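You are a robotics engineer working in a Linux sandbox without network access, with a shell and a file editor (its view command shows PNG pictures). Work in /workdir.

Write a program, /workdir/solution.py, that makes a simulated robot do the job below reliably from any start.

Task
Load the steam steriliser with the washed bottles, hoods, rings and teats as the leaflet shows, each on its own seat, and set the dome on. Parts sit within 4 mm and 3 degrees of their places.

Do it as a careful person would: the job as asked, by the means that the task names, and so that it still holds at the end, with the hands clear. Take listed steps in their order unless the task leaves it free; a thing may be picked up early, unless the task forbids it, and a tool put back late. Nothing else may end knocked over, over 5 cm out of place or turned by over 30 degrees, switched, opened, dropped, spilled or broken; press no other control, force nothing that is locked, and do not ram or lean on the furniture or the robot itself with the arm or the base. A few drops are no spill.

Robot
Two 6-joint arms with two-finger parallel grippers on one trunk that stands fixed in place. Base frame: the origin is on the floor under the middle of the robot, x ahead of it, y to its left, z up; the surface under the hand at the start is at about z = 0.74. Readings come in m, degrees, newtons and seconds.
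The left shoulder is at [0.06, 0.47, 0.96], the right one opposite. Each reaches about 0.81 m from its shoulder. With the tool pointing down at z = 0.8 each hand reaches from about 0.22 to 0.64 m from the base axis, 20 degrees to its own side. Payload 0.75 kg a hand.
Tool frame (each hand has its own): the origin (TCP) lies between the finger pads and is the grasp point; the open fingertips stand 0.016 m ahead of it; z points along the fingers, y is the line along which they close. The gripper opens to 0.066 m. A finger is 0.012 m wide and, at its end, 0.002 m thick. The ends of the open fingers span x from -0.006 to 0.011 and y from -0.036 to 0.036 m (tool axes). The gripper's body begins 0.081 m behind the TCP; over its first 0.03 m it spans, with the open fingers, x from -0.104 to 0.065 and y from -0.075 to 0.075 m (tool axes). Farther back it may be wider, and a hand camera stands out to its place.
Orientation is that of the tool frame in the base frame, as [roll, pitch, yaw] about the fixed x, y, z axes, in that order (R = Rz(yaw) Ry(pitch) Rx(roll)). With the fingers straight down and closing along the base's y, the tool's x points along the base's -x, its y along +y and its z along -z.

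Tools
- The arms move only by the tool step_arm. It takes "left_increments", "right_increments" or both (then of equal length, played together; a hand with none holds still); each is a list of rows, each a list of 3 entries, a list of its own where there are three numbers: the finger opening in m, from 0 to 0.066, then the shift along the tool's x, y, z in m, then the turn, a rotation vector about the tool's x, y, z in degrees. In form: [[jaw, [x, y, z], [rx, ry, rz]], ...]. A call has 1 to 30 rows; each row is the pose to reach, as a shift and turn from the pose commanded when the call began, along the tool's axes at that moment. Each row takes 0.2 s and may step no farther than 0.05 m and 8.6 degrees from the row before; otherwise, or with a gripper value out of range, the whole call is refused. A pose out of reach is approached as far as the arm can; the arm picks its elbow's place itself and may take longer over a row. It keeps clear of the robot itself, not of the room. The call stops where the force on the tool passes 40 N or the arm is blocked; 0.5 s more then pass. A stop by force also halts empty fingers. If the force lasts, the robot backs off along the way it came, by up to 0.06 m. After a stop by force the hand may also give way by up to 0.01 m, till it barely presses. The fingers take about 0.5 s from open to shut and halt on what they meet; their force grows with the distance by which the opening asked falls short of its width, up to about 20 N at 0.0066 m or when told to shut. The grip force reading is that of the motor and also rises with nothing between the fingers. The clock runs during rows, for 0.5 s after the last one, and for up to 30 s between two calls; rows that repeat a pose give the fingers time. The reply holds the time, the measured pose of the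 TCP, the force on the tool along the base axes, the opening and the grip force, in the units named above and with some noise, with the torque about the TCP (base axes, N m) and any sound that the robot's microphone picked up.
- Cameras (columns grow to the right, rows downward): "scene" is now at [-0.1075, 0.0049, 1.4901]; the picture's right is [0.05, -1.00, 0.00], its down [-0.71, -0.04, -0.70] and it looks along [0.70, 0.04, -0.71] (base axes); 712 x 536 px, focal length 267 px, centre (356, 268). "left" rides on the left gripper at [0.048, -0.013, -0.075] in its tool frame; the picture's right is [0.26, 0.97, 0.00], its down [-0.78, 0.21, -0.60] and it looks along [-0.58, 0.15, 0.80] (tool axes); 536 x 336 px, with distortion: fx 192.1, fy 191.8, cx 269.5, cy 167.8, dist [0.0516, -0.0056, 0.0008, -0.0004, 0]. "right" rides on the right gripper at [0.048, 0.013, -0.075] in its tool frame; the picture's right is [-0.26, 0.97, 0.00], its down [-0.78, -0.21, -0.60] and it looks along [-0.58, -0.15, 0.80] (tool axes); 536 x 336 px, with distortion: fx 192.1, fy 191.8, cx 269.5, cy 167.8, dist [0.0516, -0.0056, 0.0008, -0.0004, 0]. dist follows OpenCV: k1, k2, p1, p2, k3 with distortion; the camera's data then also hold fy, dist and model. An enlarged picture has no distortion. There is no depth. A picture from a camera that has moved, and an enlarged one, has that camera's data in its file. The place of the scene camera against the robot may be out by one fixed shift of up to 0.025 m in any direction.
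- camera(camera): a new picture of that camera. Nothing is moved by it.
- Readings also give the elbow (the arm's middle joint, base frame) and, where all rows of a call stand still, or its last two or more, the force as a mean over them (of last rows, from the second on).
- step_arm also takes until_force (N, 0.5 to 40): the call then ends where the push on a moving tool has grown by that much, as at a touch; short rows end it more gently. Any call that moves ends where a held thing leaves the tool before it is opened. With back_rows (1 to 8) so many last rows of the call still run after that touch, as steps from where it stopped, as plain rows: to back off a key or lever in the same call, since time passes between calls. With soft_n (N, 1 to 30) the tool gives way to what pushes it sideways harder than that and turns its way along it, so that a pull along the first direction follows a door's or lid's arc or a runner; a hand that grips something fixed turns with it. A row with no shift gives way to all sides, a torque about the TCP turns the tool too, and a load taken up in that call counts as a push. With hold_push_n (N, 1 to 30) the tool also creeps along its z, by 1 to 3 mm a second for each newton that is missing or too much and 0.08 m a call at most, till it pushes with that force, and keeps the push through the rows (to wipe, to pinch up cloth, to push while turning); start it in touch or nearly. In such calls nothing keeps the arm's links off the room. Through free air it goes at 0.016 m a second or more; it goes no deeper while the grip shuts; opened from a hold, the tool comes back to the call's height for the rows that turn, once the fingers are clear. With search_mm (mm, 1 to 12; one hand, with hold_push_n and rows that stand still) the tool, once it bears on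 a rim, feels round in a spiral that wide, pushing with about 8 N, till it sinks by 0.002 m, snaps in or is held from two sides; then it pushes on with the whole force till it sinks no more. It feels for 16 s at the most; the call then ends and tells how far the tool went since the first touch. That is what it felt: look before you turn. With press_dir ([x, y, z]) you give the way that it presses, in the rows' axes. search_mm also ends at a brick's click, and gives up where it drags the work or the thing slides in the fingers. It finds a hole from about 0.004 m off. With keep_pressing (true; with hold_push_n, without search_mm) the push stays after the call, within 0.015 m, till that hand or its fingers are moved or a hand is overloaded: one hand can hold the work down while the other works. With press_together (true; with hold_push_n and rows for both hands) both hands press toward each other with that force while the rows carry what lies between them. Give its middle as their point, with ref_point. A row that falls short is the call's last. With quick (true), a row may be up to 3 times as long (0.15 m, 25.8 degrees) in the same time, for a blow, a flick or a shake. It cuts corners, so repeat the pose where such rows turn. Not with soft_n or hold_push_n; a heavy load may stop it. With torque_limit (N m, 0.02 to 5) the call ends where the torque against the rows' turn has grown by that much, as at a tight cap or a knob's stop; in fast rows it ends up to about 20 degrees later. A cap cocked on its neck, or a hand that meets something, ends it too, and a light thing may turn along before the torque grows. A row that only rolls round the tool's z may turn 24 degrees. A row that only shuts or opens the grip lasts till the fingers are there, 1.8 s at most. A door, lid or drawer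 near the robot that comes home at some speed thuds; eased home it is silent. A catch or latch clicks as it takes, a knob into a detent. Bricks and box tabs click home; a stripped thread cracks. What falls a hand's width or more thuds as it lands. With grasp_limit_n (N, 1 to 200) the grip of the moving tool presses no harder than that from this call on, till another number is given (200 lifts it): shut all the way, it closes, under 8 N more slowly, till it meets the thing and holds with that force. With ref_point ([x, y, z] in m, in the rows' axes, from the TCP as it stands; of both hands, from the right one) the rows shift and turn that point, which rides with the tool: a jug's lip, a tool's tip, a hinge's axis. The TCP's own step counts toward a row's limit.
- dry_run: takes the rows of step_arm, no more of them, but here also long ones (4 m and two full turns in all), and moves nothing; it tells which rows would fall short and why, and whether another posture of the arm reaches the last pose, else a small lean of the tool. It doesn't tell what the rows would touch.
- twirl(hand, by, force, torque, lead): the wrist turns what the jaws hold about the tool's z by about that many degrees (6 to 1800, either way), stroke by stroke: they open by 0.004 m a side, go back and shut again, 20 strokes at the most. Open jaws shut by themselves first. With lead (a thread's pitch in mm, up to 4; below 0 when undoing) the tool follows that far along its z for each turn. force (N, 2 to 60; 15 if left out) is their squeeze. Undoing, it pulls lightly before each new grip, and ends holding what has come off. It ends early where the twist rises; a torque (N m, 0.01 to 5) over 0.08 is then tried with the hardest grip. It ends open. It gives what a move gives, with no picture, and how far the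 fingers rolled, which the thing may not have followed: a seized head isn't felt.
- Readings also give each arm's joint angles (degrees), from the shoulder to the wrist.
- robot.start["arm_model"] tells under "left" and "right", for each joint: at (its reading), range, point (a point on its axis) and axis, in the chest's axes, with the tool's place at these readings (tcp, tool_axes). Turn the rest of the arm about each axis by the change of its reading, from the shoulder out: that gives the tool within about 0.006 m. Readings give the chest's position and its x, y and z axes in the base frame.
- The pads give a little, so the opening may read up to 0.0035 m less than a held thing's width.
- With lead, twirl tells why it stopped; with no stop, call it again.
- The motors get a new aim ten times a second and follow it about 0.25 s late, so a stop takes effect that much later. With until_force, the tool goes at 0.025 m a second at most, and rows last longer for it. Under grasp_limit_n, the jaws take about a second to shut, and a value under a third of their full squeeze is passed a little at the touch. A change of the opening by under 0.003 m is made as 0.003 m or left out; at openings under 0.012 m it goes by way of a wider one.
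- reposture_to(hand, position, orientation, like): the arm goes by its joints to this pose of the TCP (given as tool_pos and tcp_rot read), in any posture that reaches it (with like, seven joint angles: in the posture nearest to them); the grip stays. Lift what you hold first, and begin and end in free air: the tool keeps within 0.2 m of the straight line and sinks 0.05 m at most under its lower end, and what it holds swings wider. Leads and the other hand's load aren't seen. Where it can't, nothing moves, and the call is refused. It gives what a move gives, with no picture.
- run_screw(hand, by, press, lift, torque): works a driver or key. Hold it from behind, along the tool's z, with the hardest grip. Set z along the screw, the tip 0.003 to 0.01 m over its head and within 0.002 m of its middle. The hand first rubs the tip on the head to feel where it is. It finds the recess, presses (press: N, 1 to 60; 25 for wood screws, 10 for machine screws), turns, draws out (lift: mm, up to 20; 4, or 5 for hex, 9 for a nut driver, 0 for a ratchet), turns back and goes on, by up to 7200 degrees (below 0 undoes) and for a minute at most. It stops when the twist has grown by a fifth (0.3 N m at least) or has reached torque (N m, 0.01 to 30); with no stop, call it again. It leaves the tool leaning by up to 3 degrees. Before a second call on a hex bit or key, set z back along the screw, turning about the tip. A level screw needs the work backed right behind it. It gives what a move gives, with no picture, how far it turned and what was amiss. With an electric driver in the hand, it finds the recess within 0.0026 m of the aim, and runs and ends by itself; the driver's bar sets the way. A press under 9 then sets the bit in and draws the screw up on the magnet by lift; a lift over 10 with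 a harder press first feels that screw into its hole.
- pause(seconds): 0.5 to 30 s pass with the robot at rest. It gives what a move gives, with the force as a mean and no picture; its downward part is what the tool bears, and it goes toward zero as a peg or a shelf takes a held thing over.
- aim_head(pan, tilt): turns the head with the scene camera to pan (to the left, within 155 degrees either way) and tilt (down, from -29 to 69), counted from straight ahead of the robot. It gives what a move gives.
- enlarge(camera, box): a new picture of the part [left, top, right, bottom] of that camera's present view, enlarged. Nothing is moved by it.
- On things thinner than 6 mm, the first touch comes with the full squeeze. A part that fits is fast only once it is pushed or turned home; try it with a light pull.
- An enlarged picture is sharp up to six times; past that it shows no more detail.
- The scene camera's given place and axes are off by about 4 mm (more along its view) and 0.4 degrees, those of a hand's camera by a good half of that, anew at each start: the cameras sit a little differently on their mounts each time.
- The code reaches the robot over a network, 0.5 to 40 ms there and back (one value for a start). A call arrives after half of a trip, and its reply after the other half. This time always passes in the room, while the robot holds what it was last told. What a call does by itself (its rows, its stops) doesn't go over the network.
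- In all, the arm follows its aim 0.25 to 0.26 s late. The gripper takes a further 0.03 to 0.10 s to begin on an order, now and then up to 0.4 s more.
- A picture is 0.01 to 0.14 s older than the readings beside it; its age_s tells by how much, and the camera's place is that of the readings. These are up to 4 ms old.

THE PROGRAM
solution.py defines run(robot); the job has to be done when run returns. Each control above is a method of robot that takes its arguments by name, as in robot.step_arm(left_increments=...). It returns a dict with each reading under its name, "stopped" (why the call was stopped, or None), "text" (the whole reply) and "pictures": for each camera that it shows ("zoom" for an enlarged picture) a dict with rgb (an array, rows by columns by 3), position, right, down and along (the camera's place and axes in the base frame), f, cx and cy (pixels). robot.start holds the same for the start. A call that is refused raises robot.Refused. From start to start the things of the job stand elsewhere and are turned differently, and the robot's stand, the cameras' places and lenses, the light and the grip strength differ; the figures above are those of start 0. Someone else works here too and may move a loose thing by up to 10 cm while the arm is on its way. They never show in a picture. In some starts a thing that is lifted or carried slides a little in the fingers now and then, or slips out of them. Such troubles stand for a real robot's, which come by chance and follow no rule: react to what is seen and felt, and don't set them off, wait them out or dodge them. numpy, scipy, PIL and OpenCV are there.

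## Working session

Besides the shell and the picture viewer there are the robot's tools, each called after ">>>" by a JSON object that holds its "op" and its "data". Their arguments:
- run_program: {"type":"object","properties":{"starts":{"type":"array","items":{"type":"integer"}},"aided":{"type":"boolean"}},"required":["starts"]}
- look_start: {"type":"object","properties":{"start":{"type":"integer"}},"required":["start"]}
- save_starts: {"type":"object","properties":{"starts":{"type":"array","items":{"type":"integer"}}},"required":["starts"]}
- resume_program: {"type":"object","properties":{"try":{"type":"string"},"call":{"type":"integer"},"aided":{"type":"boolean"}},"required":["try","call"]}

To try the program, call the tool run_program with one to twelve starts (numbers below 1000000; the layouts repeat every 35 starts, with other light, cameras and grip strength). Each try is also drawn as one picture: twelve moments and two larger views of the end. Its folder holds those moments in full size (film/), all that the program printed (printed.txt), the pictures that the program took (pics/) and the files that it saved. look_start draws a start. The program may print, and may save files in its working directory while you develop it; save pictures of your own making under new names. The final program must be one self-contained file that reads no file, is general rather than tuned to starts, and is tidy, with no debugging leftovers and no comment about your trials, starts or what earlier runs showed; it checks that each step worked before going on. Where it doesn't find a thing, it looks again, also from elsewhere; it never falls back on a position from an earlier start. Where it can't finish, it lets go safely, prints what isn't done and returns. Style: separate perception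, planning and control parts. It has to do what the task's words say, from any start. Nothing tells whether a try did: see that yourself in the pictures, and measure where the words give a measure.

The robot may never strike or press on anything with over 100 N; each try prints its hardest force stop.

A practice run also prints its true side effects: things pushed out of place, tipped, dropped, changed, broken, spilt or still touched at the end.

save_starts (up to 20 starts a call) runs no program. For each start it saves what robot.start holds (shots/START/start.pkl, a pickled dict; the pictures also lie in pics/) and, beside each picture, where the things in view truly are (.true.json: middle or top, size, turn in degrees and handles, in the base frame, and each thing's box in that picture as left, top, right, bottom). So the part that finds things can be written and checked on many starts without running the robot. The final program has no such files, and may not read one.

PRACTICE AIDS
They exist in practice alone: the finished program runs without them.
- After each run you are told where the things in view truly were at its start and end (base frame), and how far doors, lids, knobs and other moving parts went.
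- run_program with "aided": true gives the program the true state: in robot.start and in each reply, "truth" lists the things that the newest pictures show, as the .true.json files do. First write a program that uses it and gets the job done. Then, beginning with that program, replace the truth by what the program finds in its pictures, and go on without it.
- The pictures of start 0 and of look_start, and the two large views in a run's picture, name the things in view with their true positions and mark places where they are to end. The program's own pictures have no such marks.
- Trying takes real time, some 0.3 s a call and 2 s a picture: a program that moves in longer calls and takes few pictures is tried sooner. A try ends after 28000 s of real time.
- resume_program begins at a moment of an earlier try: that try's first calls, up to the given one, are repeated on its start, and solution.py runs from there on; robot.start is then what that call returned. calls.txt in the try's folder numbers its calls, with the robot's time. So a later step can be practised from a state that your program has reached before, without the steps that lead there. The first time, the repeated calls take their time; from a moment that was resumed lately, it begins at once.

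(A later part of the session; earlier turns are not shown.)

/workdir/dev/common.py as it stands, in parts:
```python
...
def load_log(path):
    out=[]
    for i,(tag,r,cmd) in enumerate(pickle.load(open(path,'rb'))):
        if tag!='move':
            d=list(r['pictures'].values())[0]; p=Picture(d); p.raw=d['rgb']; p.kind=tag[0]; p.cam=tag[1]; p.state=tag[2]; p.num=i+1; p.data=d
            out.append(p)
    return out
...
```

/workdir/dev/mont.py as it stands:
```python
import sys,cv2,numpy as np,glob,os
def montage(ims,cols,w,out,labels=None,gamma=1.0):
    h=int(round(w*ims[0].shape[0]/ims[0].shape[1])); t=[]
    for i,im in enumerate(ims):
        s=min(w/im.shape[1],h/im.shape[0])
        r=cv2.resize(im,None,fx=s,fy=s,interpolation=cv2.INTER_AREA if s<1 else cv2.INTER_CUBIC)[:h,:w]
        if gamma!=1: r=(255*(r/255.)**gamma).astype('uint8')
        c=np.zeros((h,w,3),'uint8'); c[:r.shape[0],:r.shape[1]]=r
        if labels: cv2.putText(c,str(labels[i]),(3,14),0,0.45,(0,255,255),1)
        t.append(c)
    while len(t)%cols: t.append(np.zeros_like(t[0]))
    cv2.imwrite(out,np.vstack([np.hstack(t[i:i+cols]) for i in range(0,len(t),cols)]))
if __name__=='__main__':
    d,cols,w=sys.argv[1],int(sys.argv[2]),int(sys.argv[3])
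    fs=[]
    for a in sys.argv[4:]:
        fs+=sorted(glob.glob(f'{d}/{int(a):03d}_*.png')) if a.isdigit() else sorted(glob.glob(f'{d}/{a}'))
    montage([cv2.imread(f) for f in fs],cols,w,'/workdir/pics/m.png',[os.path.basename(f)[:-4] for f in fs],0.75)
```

```bash
cd /workdir; cat dev/g1.py dev/g2.py dev/g3.py dev/k1.py dev/k2.py dev/e2.py dev/e3.py dev/f0.py
```

```text
exec(open('dev/common.py').read())
P={p.num:p for p in load_log('runs/005_start15/log.pkl')}
for p in P.values(): cover_fingers(p)
G=dict(fz=60,l0=21.5,dl=10.95,padR=74,padr=21.2,padh=4,padc=1.5,padH=6,pegR=74,pr0=14,ph1=8,pr1=13,ph2=24,pr2=4,ph3=53,pr3=3.5,rim=115.7,rimi=111.5,rimz=68,post=8.5,flr=20,flz0=157,flz=160,base=115,tw=6.2,tz=178,tt=3.5,top=185,fl2=148,bz=0)
def make(G,N={}):
    g=type('g',(),G); F=[];S=[]
    def lathe(prof,kind,c=(0,0),sp=3):
        l=Lathe(prof,kind,c,sp); F.append(l); S.extend(solid(prof,c))
    for i in range(8): F.append(Circle(g.l0+i*g.dl,g.fz,LINE,spacing=(g.l0+i*g.dl)*2*np.pi/(30+10*i)))
    for a in range(4):
        lathe([(0,g.fz),(g.padr,g.fz),(g.padr,g.fz+g.padh),(g.padr-g.padc,g.fz+g.padH),(0,g.fz+g.padH)],GREEN,polar(g.padR,90*a)[:2])
        lathe([(0,g.fz),(g.pr0,g.fz),(g.pr1,g.fz+g.ph1),(g.pr2,g.fz+g.ph2),(g.pr3,g.fz+g.ph3),(0,g.fz+g.ph3)],GREEN,polar(g.pegR,90*a+45)[:2])
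    lathe([(0,g.fz),(g.post,g.fz),(g.post,g.fl2),(g.flr,g.flz0),(g.flr,g.flz),(0,g.flz)],GREEN)
    F.append(Circle(g.rim,g.rimz,BRIGHT,spacing=6)); F.append(Circle(g.rimi,g.rimz,BRIGHT,(-1,0),spacing=6))
    F.append(Block([(g.tw,g.flz),(g.tw,g.tz),(g.tt,g.top)],GREEN,1.5))
    S+=solid([(g.rimi,g.fz),(g.rimi,g.rimz)],hollow=True)+solid([(6,g.flz),(6,178)])
    return Shape(F,S)
W=upright([.426,.1,.74]); sh=make(G); views=[]
for n in [4]+list(range(13,51)):
    if n in P and P[n].kind=='zoom':
        p=P[n]; pl=coarse(p,sh,inverse(p.read_pose)@W,40); pl,f=fit1(p,sh,pl,reaches=(12,12,8,8,5,3,2)); views.append([p,pl,()])

free=[k for k in G if k not in('fz','rim','base','bz')]
ba(make,G,free,views,(6,5,4,3,3,2,2,2))
sh=make(G)
pickle.dump((G,[(v[0].num,v[1]) for v in views]),open('/tmp/v1.pkl','wb'))
montage([draw(v[0],[Term(v[0],sh,v[1],())],1.5,2) for v in [views[i] for i in (0,8,7,10)]],2,800,'pics/m.png')
exec(open('dev/common.py').read())
P={p.num:p for p in load_log('runs/005_start15/log.pkl')}
for p in P.values(): cover_fingers(p)
G=dict(R=90,t=3,dR=64,dr=18,dh=7,dc=15.5,dH=9,cR=65.5,cr=16,ci=12,cH=8,hw=12,top=45,hole=7)
def make(G):
    g=type('g',(),G); F=[];S=[]
    def lathe(prof,kind,c=(0,0),sp=3,occ=True):
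        l=Lathe(prof,kind,c,sp); F.append(l)
        if occ: S.extend(solid(prof,c))
    l=Lathe([(0,0),(g.R,0),(g.R,g.t),(0,g.t)],GREEN,spacing=5); F.append(l)
    for a in range(4):
        lathe([(0,g.t),(g.dr,g.t),(g.dr,g.dh),(g.dc,g.dH),(0,g.dH)],WHITE,polar(g.dR,90*a)[:2])
        lathe([(g.ci+1,g.t),(g.cr,g.t),(g.cr,g.cH),(g.ci,g.cH),(g.ci,g.t),(g.ci+1,g.t)],WHITE,polar(g.cR,90*a+45)[:2],occ=False)
    F.append(Block([(g.hw,g.t),(g.hw,g.top)],DARK))
    F.append(Block([(g.hole,g.top),(g.hole,g.top+.01)],DARK))
    S+=solid([(12,3),(12,44)])
    return Shape(F,S)
W=upright([.342,-.143,.74],-1); sh=make(G); views=[]
for n in [5]+list(range(80,94)):
    if n in P and P[n].kind=='zoom':
        p=P[n]; pl=coarse(p,sh,inverse(p.read_pose)@W,50); pl,f=fit1(p,sh,pl,reaches=(12,12,8,8,5,3,2)); views.append([p,pl,()]); print(n,f.support,difference(W@inverse(pl),p.read_pose))
ba(make,G,[k for k in G if k not in('R','t')],views,(6,5,4,3,3,2,2,2))
sh=make(G)
montage([draw(v[0],[Term(v[0],sh,v[1],())],1.5,2) for v in [views[i] for i in (1,2,3,4)]],2,700,'pics/m1.png')

G=dict(hr=25,hi=23.5,hh=8,rr=23,rh=11,r2=21.5,rH=20,rc=20.5,ri=13.5,tf=18.5,th=2,t1=12.5,z1=12,t2=10,z2=19,t3=5,z3=27,t4=4.8,z4=32,t5=5.8,z5=36,t6=4,z6=40.5,br=26.5,b0=20,b1=26,b2=79,b3=83,xt=319,xr=387,xh=461,xb=543)
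def make(G):
    g=type('g',(),G); F=[];S=[]
    def lathe(prof,kind,c=(0,0),sp=3,occ=True):
        l=Lathe(prof,kind,c,sp); F.append(l)
        S.extend(solid(prof,c,not occ))
    for y in (294,368,442,516):
        lathe([(g.hi+.5,0),(g.hr,0),(g.hr,g.hh),(g.hi,g.hh),(g.hi,0),(g.hi+.5,0)],PURPLE,(g.xh,y),occ=False)
        lathe([(0,0),(g.rr,0),(g.rr,g.rh),(g.r2,g.rh),(g.r2,g.rH-1),(g.rc,g.rH),(0,g.rH)],PURPLE,(g.xr,y))
        F.append(Circle(g.ri,g.rH,BRIGHT,(-1,0),(g.xr,y)))
        lathe([(0,0),(g.tf,0),(g.tf,g.th),(g.t1,g.th),(g.t1,g.z1),(g.t2,g.z2),(g.t3,g.z3),(g.t4,g.z4),(g.t5,g.z5),(g.t6,g.z6),(0,42)],AMBER,(g.xt,y),2.03)
        for z,o in [(g.b0,-1),(g.b1,1),(g.b2,-1),(g.b3,1)]: F.append(Circle(g.br,z,PURPLE,(0,o),(g.xb,y),face=(1,0)))
    return Shape(F,S)
W=upright([0,0,.744]); sh=make(G); views=[]
for n in [7,8,9,10]+list(range(54,76)):
    if n in P:
        p=P[n]; pl=coarse(p,sh,inverse(p.read_pose)@W,50 if p.kind=='zoom' else 20,step=3)
        C=upright([.43,.42,0])
        f=fit(lambda c:[Term(p,sh,pl@C@nudge(c)@inverse(C),())],(.01,.01,.01,4,4,4),(20,12,12,8,8,5,3,2)); pl=pl@C@nudge(f.change)@inverse(C)
        views.append([p,pl,()]); print(n,f.support,difference(W@inverse(pl),p.read_pose))
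ba(make,G,[k for k in G if k not in('xt',)],views,(10,8,6,5,4,3,3,2,2,2))
sh=make(G)
montage([draw(v[0],[Term(v[0],sh,v[1],())],1.5,2) for v in views if v[0].num in (9,61,66,69,72,75)],2,700,'pics/m2.png')
exec(open('dev/common.py').read())
P={p.num:p for p in load_log('runs/005_start15/log.pkl')}
for p in P.values(): cover_fingers(p)
G=dict(hr=24.7,hh=8.7,hb=0,hi=24.6,hw=22,rr=23.2,rh=10.7,r2=21.3,rH=20.3,rc=20.5,ri=13.6,tf=18.5,tb=4,th=6.3,t1=12.3,z1=16,t2=11,z2=20,t3=4.9,z3=27.3,t4=4.9,z4=33.5,t5=5.7,z5=37,t6=4,z6=40.5,br=26.3,b0=24,b1=33,b2=83.1,b3=87.9,bq=25,xt=319,xr=387,xh=461,xb=543)
def make(G):
    g=type('g',(),G); F=[];S=[]
    def lathe(prof,kind,c=(0,0),sp=3,occ=True):
        l=Lathe(prof,kind,c,sp); F.append(l)
        S.extend(solid(prof,c,not occ))
    for y in (294,368,442,516):
        F.append(Circle(g.hr,g.hb,PURPLE,(1,-1),(g.xh,y),face=(1,0)))
        F.append(Circle(g.hr,g.hh,PURPLE,(1,1),(g.xh,y),face=(-1,0.01)))
        F.append(Circle(g.hi,g.hh,PURPLE,(-1,1),(g.xh,y),face=(1,0)))
        F.append(Circle(g.hw,g.hh,PURPLE,(-1,0),(g.xh,y),face=(-1,0.01)))
        S.extend(solid([(24,9),(23,30),(14,46)],(g.xh,y)) if 0 else [])
        lathe([(0,0),(g.rr,0),(g.rr,g.rh),(g.r2,g.rh),(g.r2,g.rH-1),(g.rc,g.rH),(0,g.rH)],PURPLE,(g.xr,y))
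        F.append(Circle(g.ri,g.rH,BRIGHT,(-1,0),(g.xr,y)))
        lathe([(0,g.tb),(g.tf,g.tb),(g.tf,g.th),(g.t1,g.th),(g.t1,g.z1),(g.t2,g.z2),(g.t3,g.z3),(g.t4,g.z4),(g.t5,g.z5),(g.t6,g.z6),(0,42)],AMBER,(g.xt,y),2.03)
        for r,z,o in [(g.bq,g.b0,-1),(g.br,g.b1,1),(g.br,g.b2,-1),(g.br,g.b3,1)]: F.append(Circle(r,z,PURPLE,(0,o),(g.xb,y),face=(1,0)))
        S.extend(solid([(25,28),(25,91)],(g.xb,y)))
    return Shape(F,S)
W=upright([0,0,.744]); sh=make(G); views=[]
for n in [7,8,9,10]+list(range(54,76)):
    if n in P:
        p=P[n]; pl=coarse(p,sh,inverse(p.read_pose)@W,50 if p.kind=='zoom' else 20,step=3)
        C=upright([.43,.42,0])
        if p.kind=='zoom' and p.cam!='scene': views.append([p,views[-1][1],()]); continue
        f=fit(lambda c:[Term(p,sh,pl@C@nudge(c)@inverse(C),())],(.01,.01,.01,4,4,4),(20,12,12,8,8,5,3,2)); pl=pl@C@nudge(f.change)@inverse(C)
        views.append([p,pl,()])
ba(make,G,[k for k in G if k not in('xt',)],views,(6,5,4,3,3,2,2,2))
for p,pl,_ in views: print(p.num,difference(W@inverse(pl),p.read_pose))
pickle.dump([(v[0].num,W@inverse(v[1])) for v in views],open('/tmp/v2.pkl','wb'))
sh=make(G)
montage([draw(v[0],[Term(v[0],sh,v[1],())],1.5,2) for v in views if v[0].num in (58,66,69,75)],2,700,'pics/m2.png')

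G=dict(R=108.5,Ri=105,h=8,kr=13,kb=170,kt=192,kc=190,k0=12,k2=11)
def make(G):
    g=type('g',(),G)
    kn=[(0,g.kb),(g.k0,g.kb),(g.kr,g.kc),(g.k2,g.kt),(0,g.kt)]
    return Shape([Lathe([(g.Ri+1,0),(g.R,0),(g.R,g.h),(g.Ri,g.h),(g.Ri,0),(g.Ri+1,0)],GREEN,spacing=6.01),Lathe(kn,GREEN,spacing=1.51)],solid(kn))

p=P[6]; cam=dict(pickle.load(open('/tmp/v2.pkl','rb')))[7]
sh=make(G); W=upright([.54,-.28,.74]); pl=coarse(p,sh,inverse(cam)@W,120,step=3); W=cam@pl; print(W[:3,3])
W=upright([*W[:2,3],.74])
f=fit(lambda c:[Term(p,sh,inverse(cam)@W@nudge(np.r_[c,0,0,0,0]),())],(.02,.02),(20,20,12,8,5)); W=W@nudge(np.r_[f.change,0,0,0,0]); print(W[:3,3],f.support)
views=[[p,inverse(cam)@W,()]]+[[P[n],inverse(P[n].read_pose)@W,()] for n in (96,97,99,100,102)]
G.update(x=0,y=0,kr=15,kb=158,kt=188,kc=185,k2=13)
def make(G):
    g=type('g',(),G); c=(g.x,g.y)
    kn=[(0,g.kb),(g.k0,g.kb),(g.kr,g.kc),(g.k2,g.kt),(0,g.kt)]
    return Shape([Lathe([(g.Ri+1,0),(g.R,0),(g.R,g.h),(g.Ri,g.h),(g.Ri,0),(g.Ri+1,0)],GREEN,c,spacing=6.01),Lathe(kn,GREEN,c,spacing=1.51)],solid(kn,c))
ba(make,G,list(G),views[:1],(25,25,20,12,8,5,3,2),fixpose=True)
ba(make,G,list(G),views,(8,5,3,2,2),fixpose=False)
sh=make(G)
montage([draw(v[0],[Term(v[0],sh,v[1],())],1.5,2) for v in [views[i] for i in (0,2,3,5)]],2,600,'pics/m1.png')
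exec(open('dev/common.py').read())
from scipy.optimize import least_squares
P={p.num:p for p in load_log('runs/005_start15/log.pkl')}
G,v1=pickle.load(open('/tmp/v1.pkl','rb')); v2=pickle.load(open('/tmp/v2.pkl','rb'))
obs=[]
for n,pl in v1[1:]:
    T=upright([.426,.1,.74-0.0047])@inverse(pl); obs.append((P[n],T))
obs+=[(P[n],T) for n,T in v2 if P[n].cam=='left' and P[n].kind=='cam']
def chain(q,s=-1):
    T=pose([0.06,-s*0.47,0.96]); fr=[]
    for off,ax,a in [([0,0,0],[0,0,s],q[0]),([0,0,0],[0,1,0],q[1]),([.0595,0,.3],[0,1,0],q[2]),([0,0,.2],[0,0,s],q[3]),([0,0,.1],[0,1,0],q[4]),([0,0,.1047],[0,0,s],q[5])]:
        T=T@pose(off,rot(np.array(ax)*a)); fr.append((T[:3,3].copy(),T[:3,:3]@ax,T))
    return T@pose([0,0,.095]),fr
def grav(q):
    T,fr=chain(q)
    m=[(1,apply(fr[1][2],[0.02,0,.2]),.8),(2,apply(fr[2][2],[0,0,.1]),.33),(3,apply(fr[3][2],[0,0,.06]),.41),(4,apply(fr[4][2],[0,0,.04]),.12),(5,apply(T,[-.015,0,-.11]),.55)]
    return np.array([sum(np.cross(c-fr[j][0],[0,0,-9.81*w])@fr[j][1] for k,c,w in m if k>=j) for j in range(6)])
D=[]
for p,T in obs:
    q=np.array(p.state['left_joint angles'])[[0,1,3,4,5,6]]
    CT=inverse(tool_read(p,'left'))@p.read_pose
    D.append((q,p.read_pose,T,CT))
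CT=D[0][3]; print(CT); print([np.round(difference(d[3],CT)*[1e3,1e3,1e3,1,1,1],2) for d in D[:4]])
qs=[]
for q,rp,T,_ in D:
    f=lambda x,TT:difference(chain(x)[0]@CT,TT)*[1e3,1e3,1e3,3,3,3]
    qr=least_squares(f,q,args=(rp,)).x; qt=least_squares(f,q,args=(T,)).x; qs.append(qr)
    print(np.round(qr,1),np.round(qt-qr,2),np.round(grav(qr),2))
def model(x,q):
    return nudge(x[18:24])@chain(q+x[:6]+x[6:12]*grav(q))[0]@nudge(x[12:18])@CT
for name,sp in [('off',[2]*6+[1e-4]*6+[1e-6]*12),('off+mount',[2]*6+[1e-4]*6+[.003]*3+[2]*3+[1e-6]*6),('off+mount+flex',[2]*6+[1]*6+[.003]*3+[2]*3+[1e-6]*6),('all',[2]*6+[1]*6+[.003]*3+[2]*3+[.003]*3+[.3]*3)]:
    sp=np.array(sp)
    res=lambda y:np.r_[np.concatenate([difference(d[2],model(y*sp,q))*[2e3,2e3,2e3,7,7,7] for d,q in zip(D,qs)]),y]
    r=least_squares(res,np.zeros(24)); e=r.fun[:-24].reshape(-1,6)/[2,2,2,7,7,7]
    print(name,np.round(e.std(0),2)); print(np.round((r.x*sp).reshape(4,6),4))
print(np.round(e,2))
exec(open('dev/common.py').read())
from scipy.optimize import least_squares
P={p.num:p for p in load_log('runs/005_start15/log.pkl')}
G,v1=pickle.load(open('/tmp/v1.pkl','rb')); v2=pickle.load(open('/tmp/v2.pkl','rb'))
obs=[]
for n,pl in v1[1:]:
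    T=upright([.426,.1,.74-0.0047])@inverse(pl); obs.append((P[n],T))
obs+=[(P[n],T) for n,T in v2 if P[n].cam=='left' and P[n].kind=='cam']
def chain(q,s=-1):
    T=pose([0.06,-s*0.47,0.96]); fr=[]
    for off,ax,a in [([0,0,0],[0,0,s],q[0]),([0,0,0],[0,1,0],q[1]),([.0595,0,.3],[0,1,0],q[2]),([0,0,.2],[0,0,s],q[3]),([0,0,.1],[0,1,0],q[4]),([0,0,.1047],[0,0,s],q[5])]:
        T=T@pose(off,rot(np.array(ax)*a)); fr.append((T[:3,3].copy(),T[:3,:3]@ax,T))
    return T@pose([0,0,.095]),fr
def grav(q):
    T,fr=chain(q)
    m=[(1,apply(fr[1][2],[0.02,0,.2]),.8),(2,apply(fr[2][2],[0,0,.1]),.33),(3,apply(fr[3][2],[0,0,.06]),.41),(4,apply(fr[4][2],[0,0,.04]),.12),(5,apply(T,[-.015,0,-.11]),.55)]
    return np.array([sum(np.cross(c-fr[j][0],[0,0,-9.81*w])@fr[j][1] for k,c,w in m if k>=j) for j in range(6)])
D=[]
for p,T in obs:
    q=np.array(p.state['left_joint angles'])[[0,1,3,4,5,6]]
    CT=inverse(tool_read(p,'left'))@p.read_pose
    D.append((q,p.read_pose,T,CT))
CT=D[0][3]; print(CT); print([np.round(difference(d[3],CT)*[1e3,1e3,1e3,1,1,1],2) for d in D[:4]])

CT=pose(np.mean([d[3][:3,3] for d in D],0),Rotation.from_matrix([d[3][:3,:3] for d in D]).mean().as_matrix())
qs=[]
for q,rp,T,_ in D:
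    f=lambda x,TT:difference(chain(x)[0]@CT,TT)*[1e3,1e3,1e3,3,3,3]
    qr=least_squares(f,q,args=(rp,)).x; qs.append(qr)
    a,b=T@inverse(CT),rp@inverse(CT); d=difference(a,b)
    print(np.round(b[:3,3],3),np.round(d*[1e3,1e3,1e3,1,1,1],2),np.round(b[:3,:3].T@d[3:],2))
def chain2(q,E,s=-1):
    T=pose([0.06,-s*0.47,0.96])
    for i,(off,ax,a) in enumerate([([0,0,0],[0,0,s],q[0]),([0,0,0],[0,1,0],q[1]),([.0595,0,.3],[0,1,0],q[2]),([0,0,.2],[0,0,s],q[3]),([0,0,.1],[0,1,0],q[4]),([0,0,.1047],[0,0,s],q[5])]):
        T=T@pose(off)@nudge(E[i])@pose(rotation=rot(np.array(ax)*a))
    return T@pose([0,0,.095])@nudge(E[6])
def model(x,q):
    return chain2(q+x[:6]+x[6:12]*grav(q)+x[12:18]*(q-qs[0])/57,x[18:].reshape(7,6))@CT
z=1e-7
mount=[.003]*3+[.3]*3; none=[z]*6; base=[.006]*3+[z]*3
for name,sp in [('off+mount+baseshift',[2]*6+none+none+base+none*5+mount),
  ('+flex',[2]*6+[1]*6+none+base+none*5+mount),
  ('+scale',[2]*6+none+[1]*6+base+none*5+mount),
  ('+links',[2]*6+none+none+base*6+mount),
  ('+all',[2]*6+[1]*6+[1]*6+([.004]*3+[.5]*3)*6+mount)]:
    sp=np.array(sp)
    res=lambda y:np.r_[np.concatenate([difference(d[2],model(y*sp,q))*[2e3,2e3,2e3,7,7,7] for d,q in zip(D,qs)]),y]
    r=least_squares(res,np.zeros(60)); e=r.fun[:-60].reshape(-1,6)/[2,2,2,7,7,7]
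    print(name,np.round(e.std(0),2),r.cost); 
    for row in (r.x*sp).reshape(-1,6):
        if abs(row).max()>1e-4: print('   ',np.round(row,4))
def run(robot):
    b=Bot(robot); b.scene=robot.start['pictures']['scene']
    T={t['name']:np.array(t['centre']) for t in robot.start['truth']}
    S=T['steam steriliser']*[1,1,0]; K=T['upper rack']*[1,1,0]
    b.move('left',[0.25,0.55,1.1]); b.move('right',[0.25,-0.45,1.1])
    b.scene=b.cam('scene')
    b.zoomat(S+[0,0,.8],62); b.zoomat(K+[0,0,.76],59); b.zoomat(S+[0.13,-0.29,.83],70)
    for dx,dy in [(-0.07,0.23),(-0.07,0.38),(0.08,0.23),(0.08,0.38)]: b.zoomat(S+[dx,dy,.77],59)
    def view(h,p,yaw,tilt,at,w=None):
        R=toolR(yaw,tilt); q,d=aik(h,p,R)
        if q is None or d>0.595 or abs(q[4])>120 or abs(q[5])>165 or q[2]>165: print('skip',p,yaw,tilt,d,q); return
        b.move(h,p,R,hold=3); b.show(h,(yaw,tilt))
        c=b.cam(h)
        if w:
            u,v=proj(c,at); u=np.clip(u,w,536-w); v=np.clip(v,w*.62,336-w*.62); b.zoom(h,[u-w,v-w*.62,u+w,v+w*.62])
    def around(h,C,yaw,tilt,back,z,at,w):
        view(h,C+rv([0,0,yaw])@[-back,0,0]+[0,0,z],yaw,tilt,C+[0,0,at],w)
    h='left'
    b.move(h,S+[-0.05,0.15,1.02])
    for yaw,tilt,back,z in [(-50,0,0,0.98),(-90,0,0.02,0.98),(-120,10,0.02,0.98),(-10,0,0.02,0.98),(20,0,0.02,0.98),(-50,20,0.05,0.98),(-50,25,0.09,0.93),(-80,25,0.09,0.93),(-20,25,0.09,0.93),(-30,40,0.1,0.89),(-30,40,0.1,0.99),(-50,30,-0.03,1.0),(-50,10,0.0,1.05)]:
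        around(h,S,yaw,tilt,back,z,0.82,130)
    b.move(h,S+[-0.05,0.2,1.0])
    C=S+[0.0,0.3,0]
    b.move(h,C+[0,0,.98],toolR(0,0))
    around(h,C+[-0.06,0,0],0,0,0,0.87,0.76,110)
    around(h,C+[0.06,0,0],0,0,0,0.89,0.76,110)
    around(h,C+[0.06,0,0],0,25,0.04,0.87,0.78,110)
    b.move(h,C+[0,0,.95])
    b.move(h,C+[0,0.2,.95],toolR(-80,30))
    for dx,z in [(0.115,0.83),(0.035,0.82),(-0.04,0.81),(-0.105,0.81)]:
        view(h,S+[dx,0.48,z],-80,40,S+[dx,0.415,0.77],80)
    b.move(h,S+[0,0.45,1.0],toolR(0,0))
    h='right'
    b.move(h,K+[-0.02,-0.05,1.05],toolR(40,0))
    b.move(h,K+[-0.02,-0.0,0.98],toolR(40,0))
    for yaw,tilt,back,z in [(40,0,0,0.87),(90,0,0,0.85),(90,25,0.04,0.84),(80,45,0.05,0.82),(10,0,0.0,0.85)]:
        around(h,K,yaw,tilt,back,z,0.76,130)
    b.move(h,K+[0,-0.03,1.0])
    D=S+[0.13,-0.29,0]
    for yaw,tilt,back,z in [(20,0,0.02,1.02),(20,20,0.1,1.02),(50,30,0.08,1.0),(20,45,0.04,0.98)]:
        around(h,D,yaw,tilt,back,z,0.92,90)
    b.save('log.pkl')
def run(robot):
    b=Bot(robot); b.scene=robot.start['pictures']['scene']
    out=[]
    for h in ('left','right'):
        k=Kin(robot.start,h)
        o='right' if h=='left' else 'left'
        b.move(o,[0.25,0.55 if o=='left' else -0.45,1.1],DOWN)
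        P=np.array([0.40,0.12 if h=='left' else -0.1,1.03]); R=toolR(-30 if h=='left' else 40,35)
        b.move(h,P,R,hold=2)
        for j in (0.066,0.045,0.025,0.0):
            b.move(h,P,R,jaw=j,hold=4); b.cam(h)
            if j in(0.066,0.025): b.zoom(h,[150,70,390,220])
        b.move(h,P,R,jaw=0.066,hold=4)
        q0,_=k.ik(P,R,np.array(b.last[h+'_joint angles'])[JI])
        def rec(tag,q):
            qm,_=k.ik(*b.pose(h),q0); out.append((h,tag,b.last['clock'],q.copy(),qm,np.array(b.last[h+'_joint angles'])[JI]))
        for j in range(6):
            for d in ([0.5,1,2,3,2.5,2,1.5,1,0.5,0,-1,-0.5,0,0.5,1,0] if h=='left' else [3,2,1,0,1,2,0]):
                q=q0.copy(); q[j]+=d
                b.move(h,*k.fk(q),hold=0); rec((j,d),q)
                if d in (3,-1):
                    b.last=robot.pause(seconds=1); rec((j,'p1'),q)
                    b.last=robot.pause(seconds=4); rec((j,'p4'),q)
    pickle.dump(out,open('steps.pkl','wb'))
    b.save('log.pkl')
exec(open('dev/common.py').read())
L=load_log('runs/006_start11/log.pkl')
ims=[]
for p in L:
    if p.kind=='cam' and p.state[p.cam+'_opening']>0.02 and abs(p.state[p.cam+'_opening']-0.045)>.005:
        im=cv2.resize((255*(p.raw[:,:,::-1]/255.)**0.5).astype('uint8'),None,fx=1.5,fy=1.5,interpolation=cv2.INTER_CUBIC)
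        ims.append(im); print(p.num,p.cam,p.state[p.cam+'_opening'])
montage(ims,2,804,'pics/m.png')
```

View /workdir/start0/pics/000_scene.png

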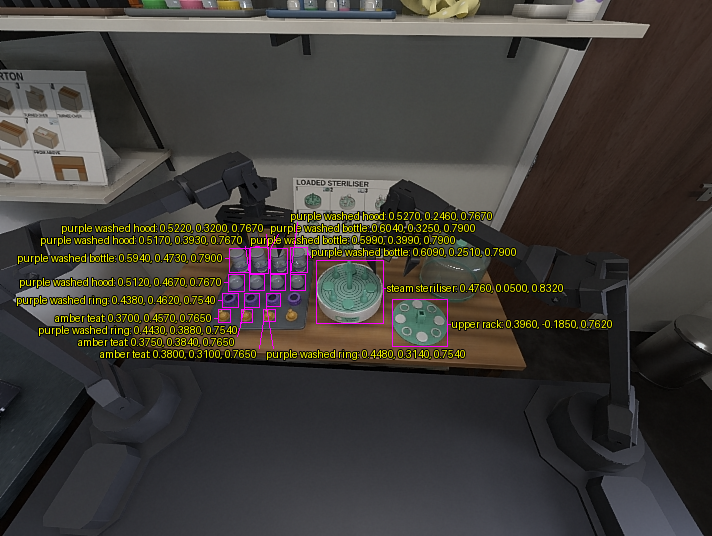

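```bash
cd /workdir; ls runs/005_start15 runs/005_start15/pics | head -150; ls shots/3 shots/3/pics; cat shots/3/pics/*scene*.true.json | head -80
```

```text
runs/005_start15:
calls.txt
film
film.png
log.pkl
pics
printed.txt
solution.py

runs/005_start15/pics:
000_left.json
000_left.png
000_right.json
000_right.png
000_scene.json
000_scene.png
004_scene.json
004_scene.png
005_zoom.json
005_zoom.png
006_zoom.json
006_zoom.png
007_zoom.json
007_zoom.png
008_zoom.json
008_zoom.png
009_zoom.json
009_zoom.png
010_zoom.json
010_zoom.png
011_zoom.json
011_zoom.png
015_left.json
015_left.png
016_zoom.json
016_zoom.png
018_left.json
018_left.png
019_zoom.json
019_zoom.png
021_left.json
021_left.png
022_zoom.json
022_zoom.png
025_left.json
025_left.png
026_zoom.json
026_zoom.png
028_left.json
028_left.png
029_zoom.json
029_zoom.png
032_left.json
032_left.png
033_zoom.json
033_zoom.png
035_left.json
035_left.png
036_zoom.json
036_zoom.png
038_left.json
038_left.png
039_zoom.json
039_zoom.png
042_left.json
042_left.png
043_zoom.json
043_zoom.png
045_left.json
045_left.png
046_zoom.json
046_zoom.png
048_left.json
048_left.png
049_zoom.json
049_zoom.png
052_left.json
052_left.png
053_zoom.json
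053_zoom.png
055_left.json
055_left.png
056_zoom.json
056_zoom.png
061_left.json
061_left.png
062_zoom.json
062_zoom.png
064_left.json
064_left.png
065_zoom.json
065_zoom.png
068_left.json
068_left.png
069_zoom.json
069_zoom.png
074_left.json
074_left.png
075_zoom.json
075_zoom.png
077_left.json
077_left.png
078_zoom.json
078_zoom.png
080_left.json
080_left.png
081_zoom.json
081_zoom.png
084_left.json
084_left.png
085_zoom.json
085_zoom.png
091_right.json
091_right.png
092_zoom.json
092_zoom.png
095_right.json
095_right.png
096_zoom.json
096_zoom.png
098_right.json
098_right.png
099_zoom.json
099_zoom.png
101_right.json
101_right.png
102_zoom.json
102_zoom.png
105_right.json
105_right.png
106_zoom.json
106_zoom.png
109_right.json
109_right.png
110_zoom.json
110_zoom.png
113_right.json
113_right.png
114_zoom.json
114_zoom.png
116_right.json
116_right.png
117_zoom.json
117_zoom.png
shots/3:
pics
start.pkl

shots/3/pics:
000_left.json
000_left.png
000_left.true.json
000_right.json
000_right.png
000_right.true.json
000_scene.json
000_scene.png
000_scene.true.json
{"time_s": 0.0, "things": [{"name": "steam steriliser", "centre": [0.376, 0.1, 0.832], "size": [0.232, 0.232, 0.185], "yaw": -90.0, "tilt": 0, "foot_top_z": [0.74, 0.925], "box": [302, 256, 390, 338]}, {"name": "purple washed hood", "centre": [0.418, 0.511, 0.767], "size": [0.05, 0.05, 0.047], "yaw": -90.0, "tilt": 0, "foot_top_z": [0.744, 0.791], "box": [195, 263, 216, 283]}, {"name": "purple washed ring", "centre": [0.344, 0.511, 0.754], "size": [0.046, 0.046, 0.02], "yaw": -90.0, "tilt": 0, "foot_top_z": [0.744, 0.764], "box": [185, 287, 205, 305]}, {"name": "purple washed bottle", "centre": [0.5, 0.437, 0.79], "size": [0.053, 0.053, 0.092], "yaw": 90.0, "tilt": 180, "foot_top_z": [0.744, 0.836], "box": [224, 230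, 249, 262]}, {"name": "amber teat", "centre": [0.276, 0.511, 0.765], "size": [0.037, 0.037, 0.042], "yaw": -90.0, "tilt": 0, "foot_top_z": [0.744, 0.786], "box": [176, 309, 192, 325]}, {"name": "purple washed hood", "centre": [0.418, 0.437, 0.767], "size": [0.05, 0.05, 0.047], "yaw": -90.0, "tilt": 0, "foot_top_z": [0.744, 0.791], "box": [221, 265, 241, 286]}, {"name": "purple washed ring", "centre": [0.344, 0.437, 0.754], "size": [0.046, 0.046, 0.02], "yaw": -90.0, "tilt": 0, "foot_top_z": [0.744, 0.764], "box": [211, 290, 231, 308]}, {"name": "amber teat", "centre": [0.276, 0.437, 0.765], "size": [0.037, 0.037, 0.042], "yaw": -90.0, "tilt": 0, "foot_top_z": [0.744, 0.786], "box": [204, 312, 219, 328]}, {"name": "purple washed bottle", "centre": [0.5, 0.511, 0.79], "size": [0.053, 0.053, 0.092], "yaw": 90.0, "tilt": 180, "foot_top_z": [0.744, 0.836], "box": [198, 228, 225, 260]}, {"name": "purple washed bottle", "centre": [0.5, 0.363, 0.79], "size": [0.053, 0.053, 0.092], "yaw": 90.0, "tilt": 180, "foot_top_z": [0.744, 0.836], "box": [249, 232, 273, 265]}, {"name": "purple washed hood", "centre": [0.418, 0.363, 0.767], "size": [0.05, 0.05, 0.047], "yaw": -90.0, "tilt": 0, "foot_top_z": [0.744, 0.791], "box": [246, 268, 266, 288]}, {"name": "purple washed ring", "centre": [0.344, 0.363, 0.754], "size": [0.046, 0.046, 0.02], "yaw": -90.0, "tilt": 0, "foot_top_z": [0.744, 0.764], "box": [238, 292, 257, 310]}, {"name": "upper rack", "centre": [0.286, -0.151, 0.762], "size": [0.18, 0.18, 0.045], "yaw": -89.0, "tilt": 0, "foot_top_z": [0.74, 0.785], "box": [406, 312, 481, 373]}, {"name": "amber teat", "centre": [0.276, 0.363, 0.765], "size": [0.037, 0.037, 0.042], "yaw": -90.0, "tilt": 0, "foot_top_z": [0.744, 0.786], "box": [231, 315, 246, 331]}, {"name": "purple washed bottle",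 "centre": [0.5, 0.289, 0.79], "size": [0.053, 0.053, 0.092], "yaw": 90.0, "tilt": 180, "foot_top_z": [0.744, 0.836], "box": [275, 234, 297, 267]}, {"name": "purple washed hood", "centre": [0.418, 0.289, 0.767], "size": [0.05, 0.05, 0.047], "yaw": -90.0, "tilt": 0, "foot_top_z": [0.744, 0.791], "box": [272, 270, 291, 291]}]}
```

```bash
cd /workdir; python3 dev/mont.py runs/005_start15/pics 3 530 5 6 7 8 15 35 45 64 65 68 74 77 80 84 95
```

```text
(no output)
```

View /workdir/pics/m.png

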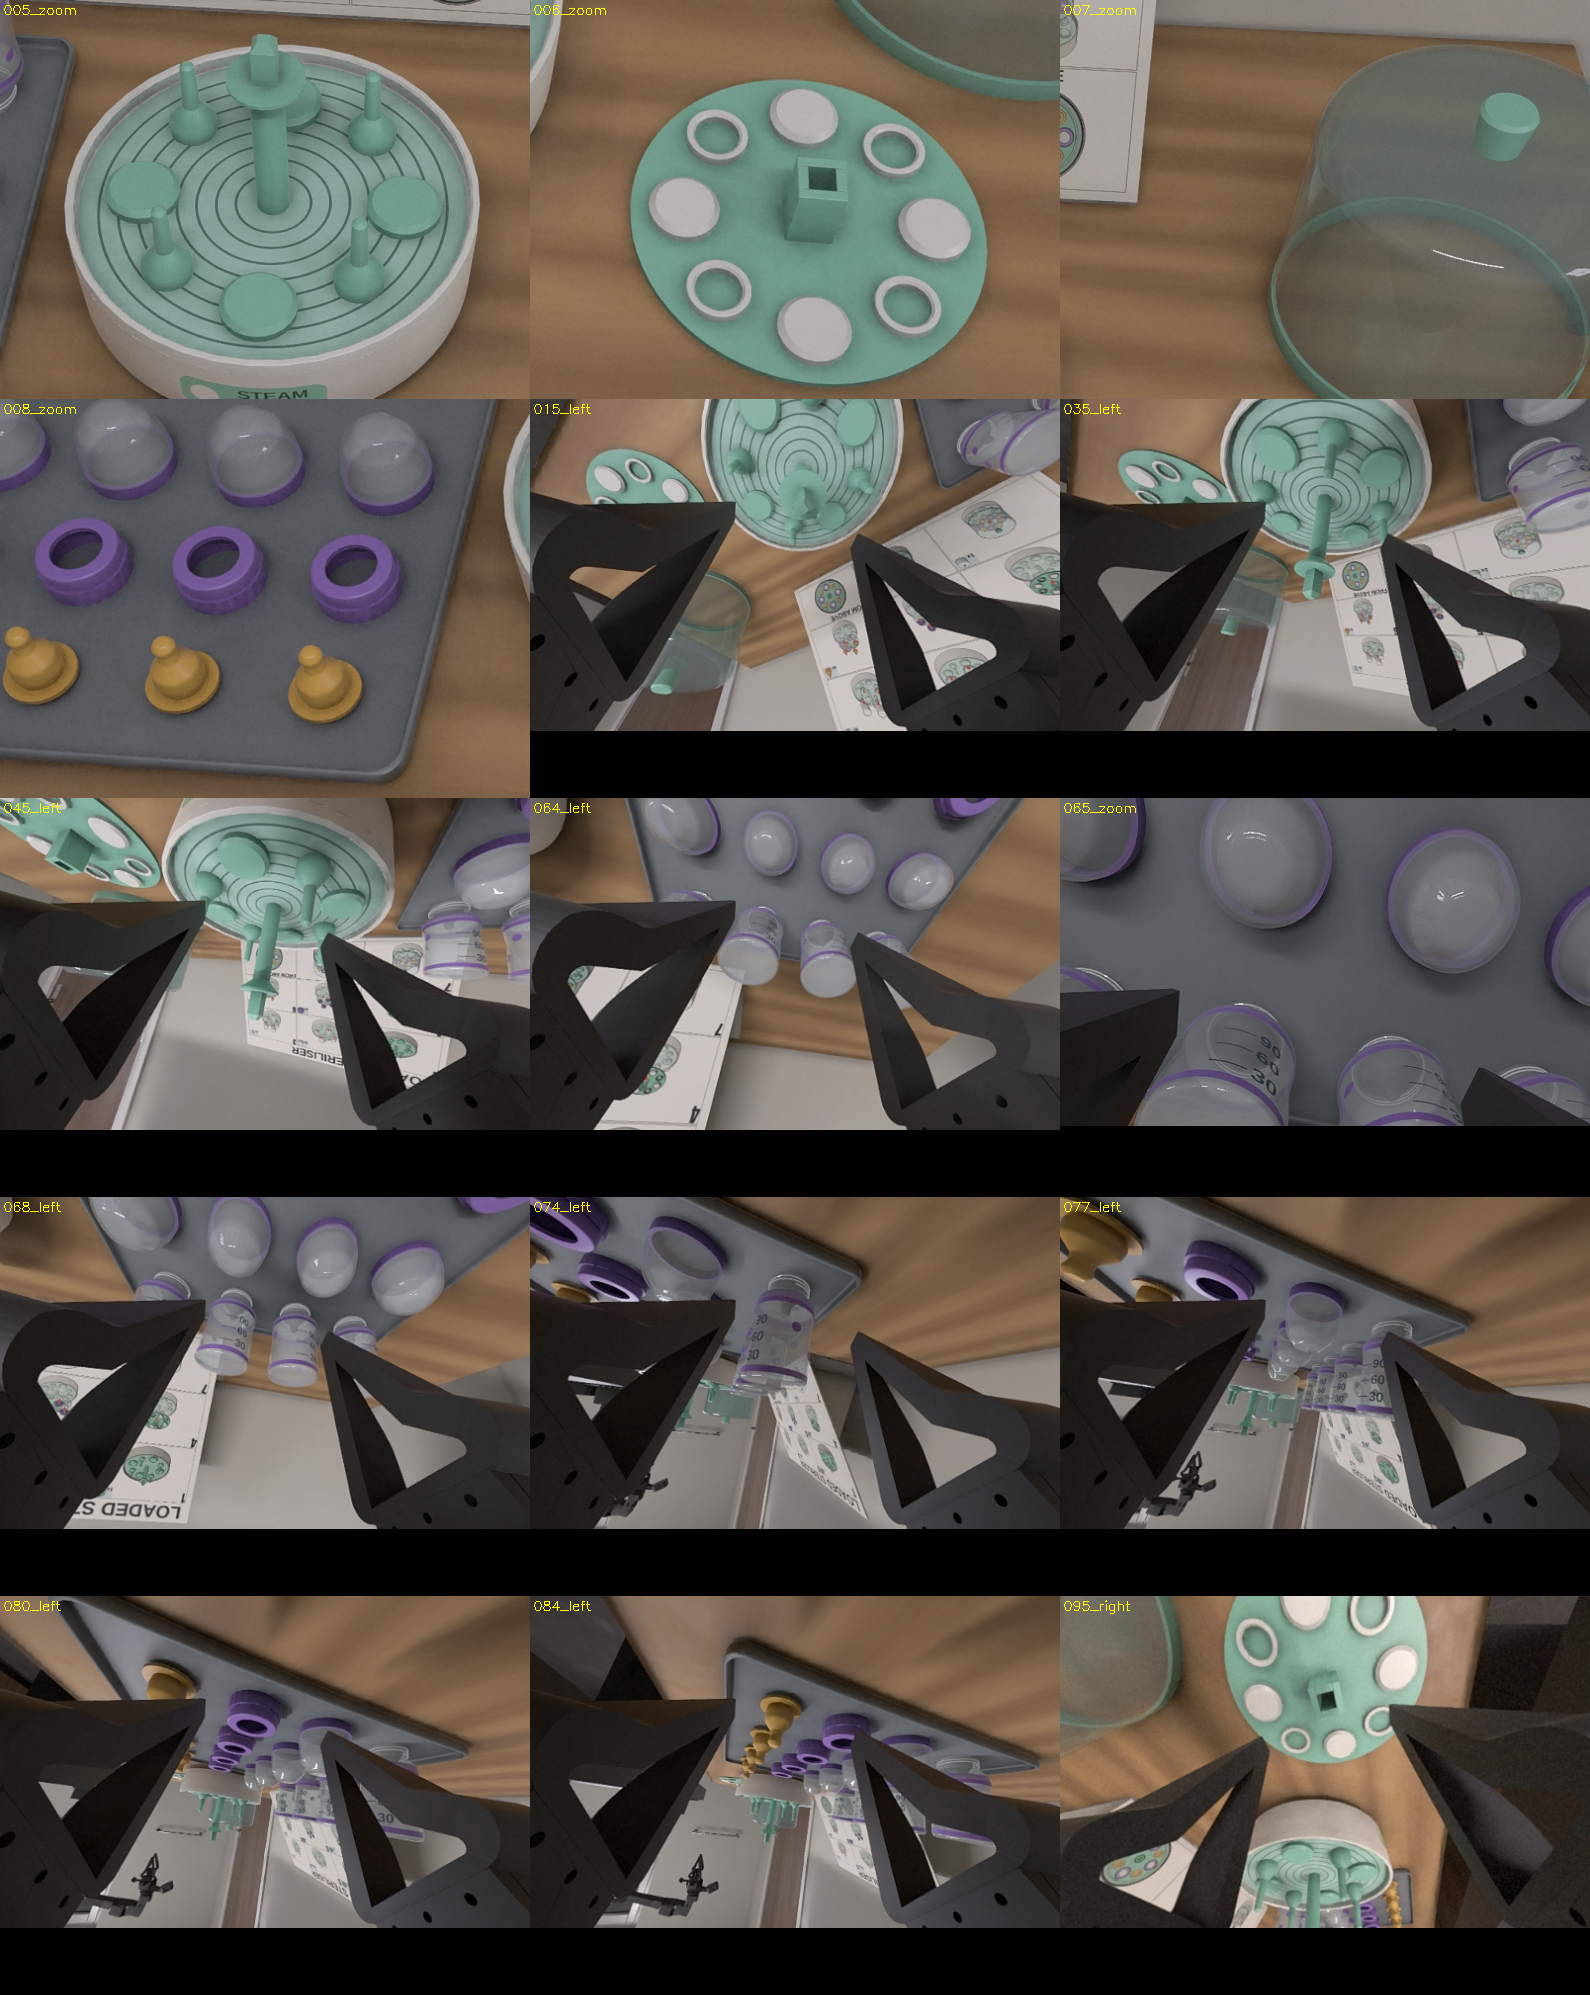

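```bash
cd /workdir; cat > dev/f1.py <<'EOF'
exec(open('dev/common.py').read())
L=load_log('runs/006_start11/log.pkl')
ims=[]
for p in L:
    print(p.num,p.kind,p.cam,p.state.get(p.cam+'_opening'),p.focal,p.centre)
    if p.kind=='zoom' and p.cam=='left' or (p.kind=='cam' and p.cam=='left' and p.state['left_opening']>0.04):
        im=cv2.resize((255*(p.raw[:,:,::-1]/255.)**0.5).astype('uint8'),None,fx=1.5,fy=1.5,interpolation=cv2.INTER_CUBIC)
        ims.append(im)
montage(ims,2,804,'pics/m.png')
EOF
python3 dev/f1.py
```

```text
4 cam left 0.066 [192.1 191.8] [269.  167.3]
5 zoom left 0.066 [428.2 428.2] [266.2 215.2]
7 cam left 0.045 [192.1 191.8] [269.  167.3]
9 cam left 0.025 [192.1 191.8] [269.  167.3]
10 zoom left 0.025 [428.2 428.2] [266.2 215.2]
12 cam left 0.0 [192.1 191.8] [269.  167.3]
113 cam right 0.066 [192.1 191.8] [269.  167.3]
114 zoom right 0.066 [428.2 428.2] [266.2 215.2]
116 cam right 0.045 [192.1 191.8] [269.  167.3]
118 cam right 0.025 [192.1 191.8] [269.  167.3]
119 zoom right 0.025 [428.2 428.2] [266.2 215.2]
121 cam right 0.0 [192.1 191.8] [269.  167.3]
```

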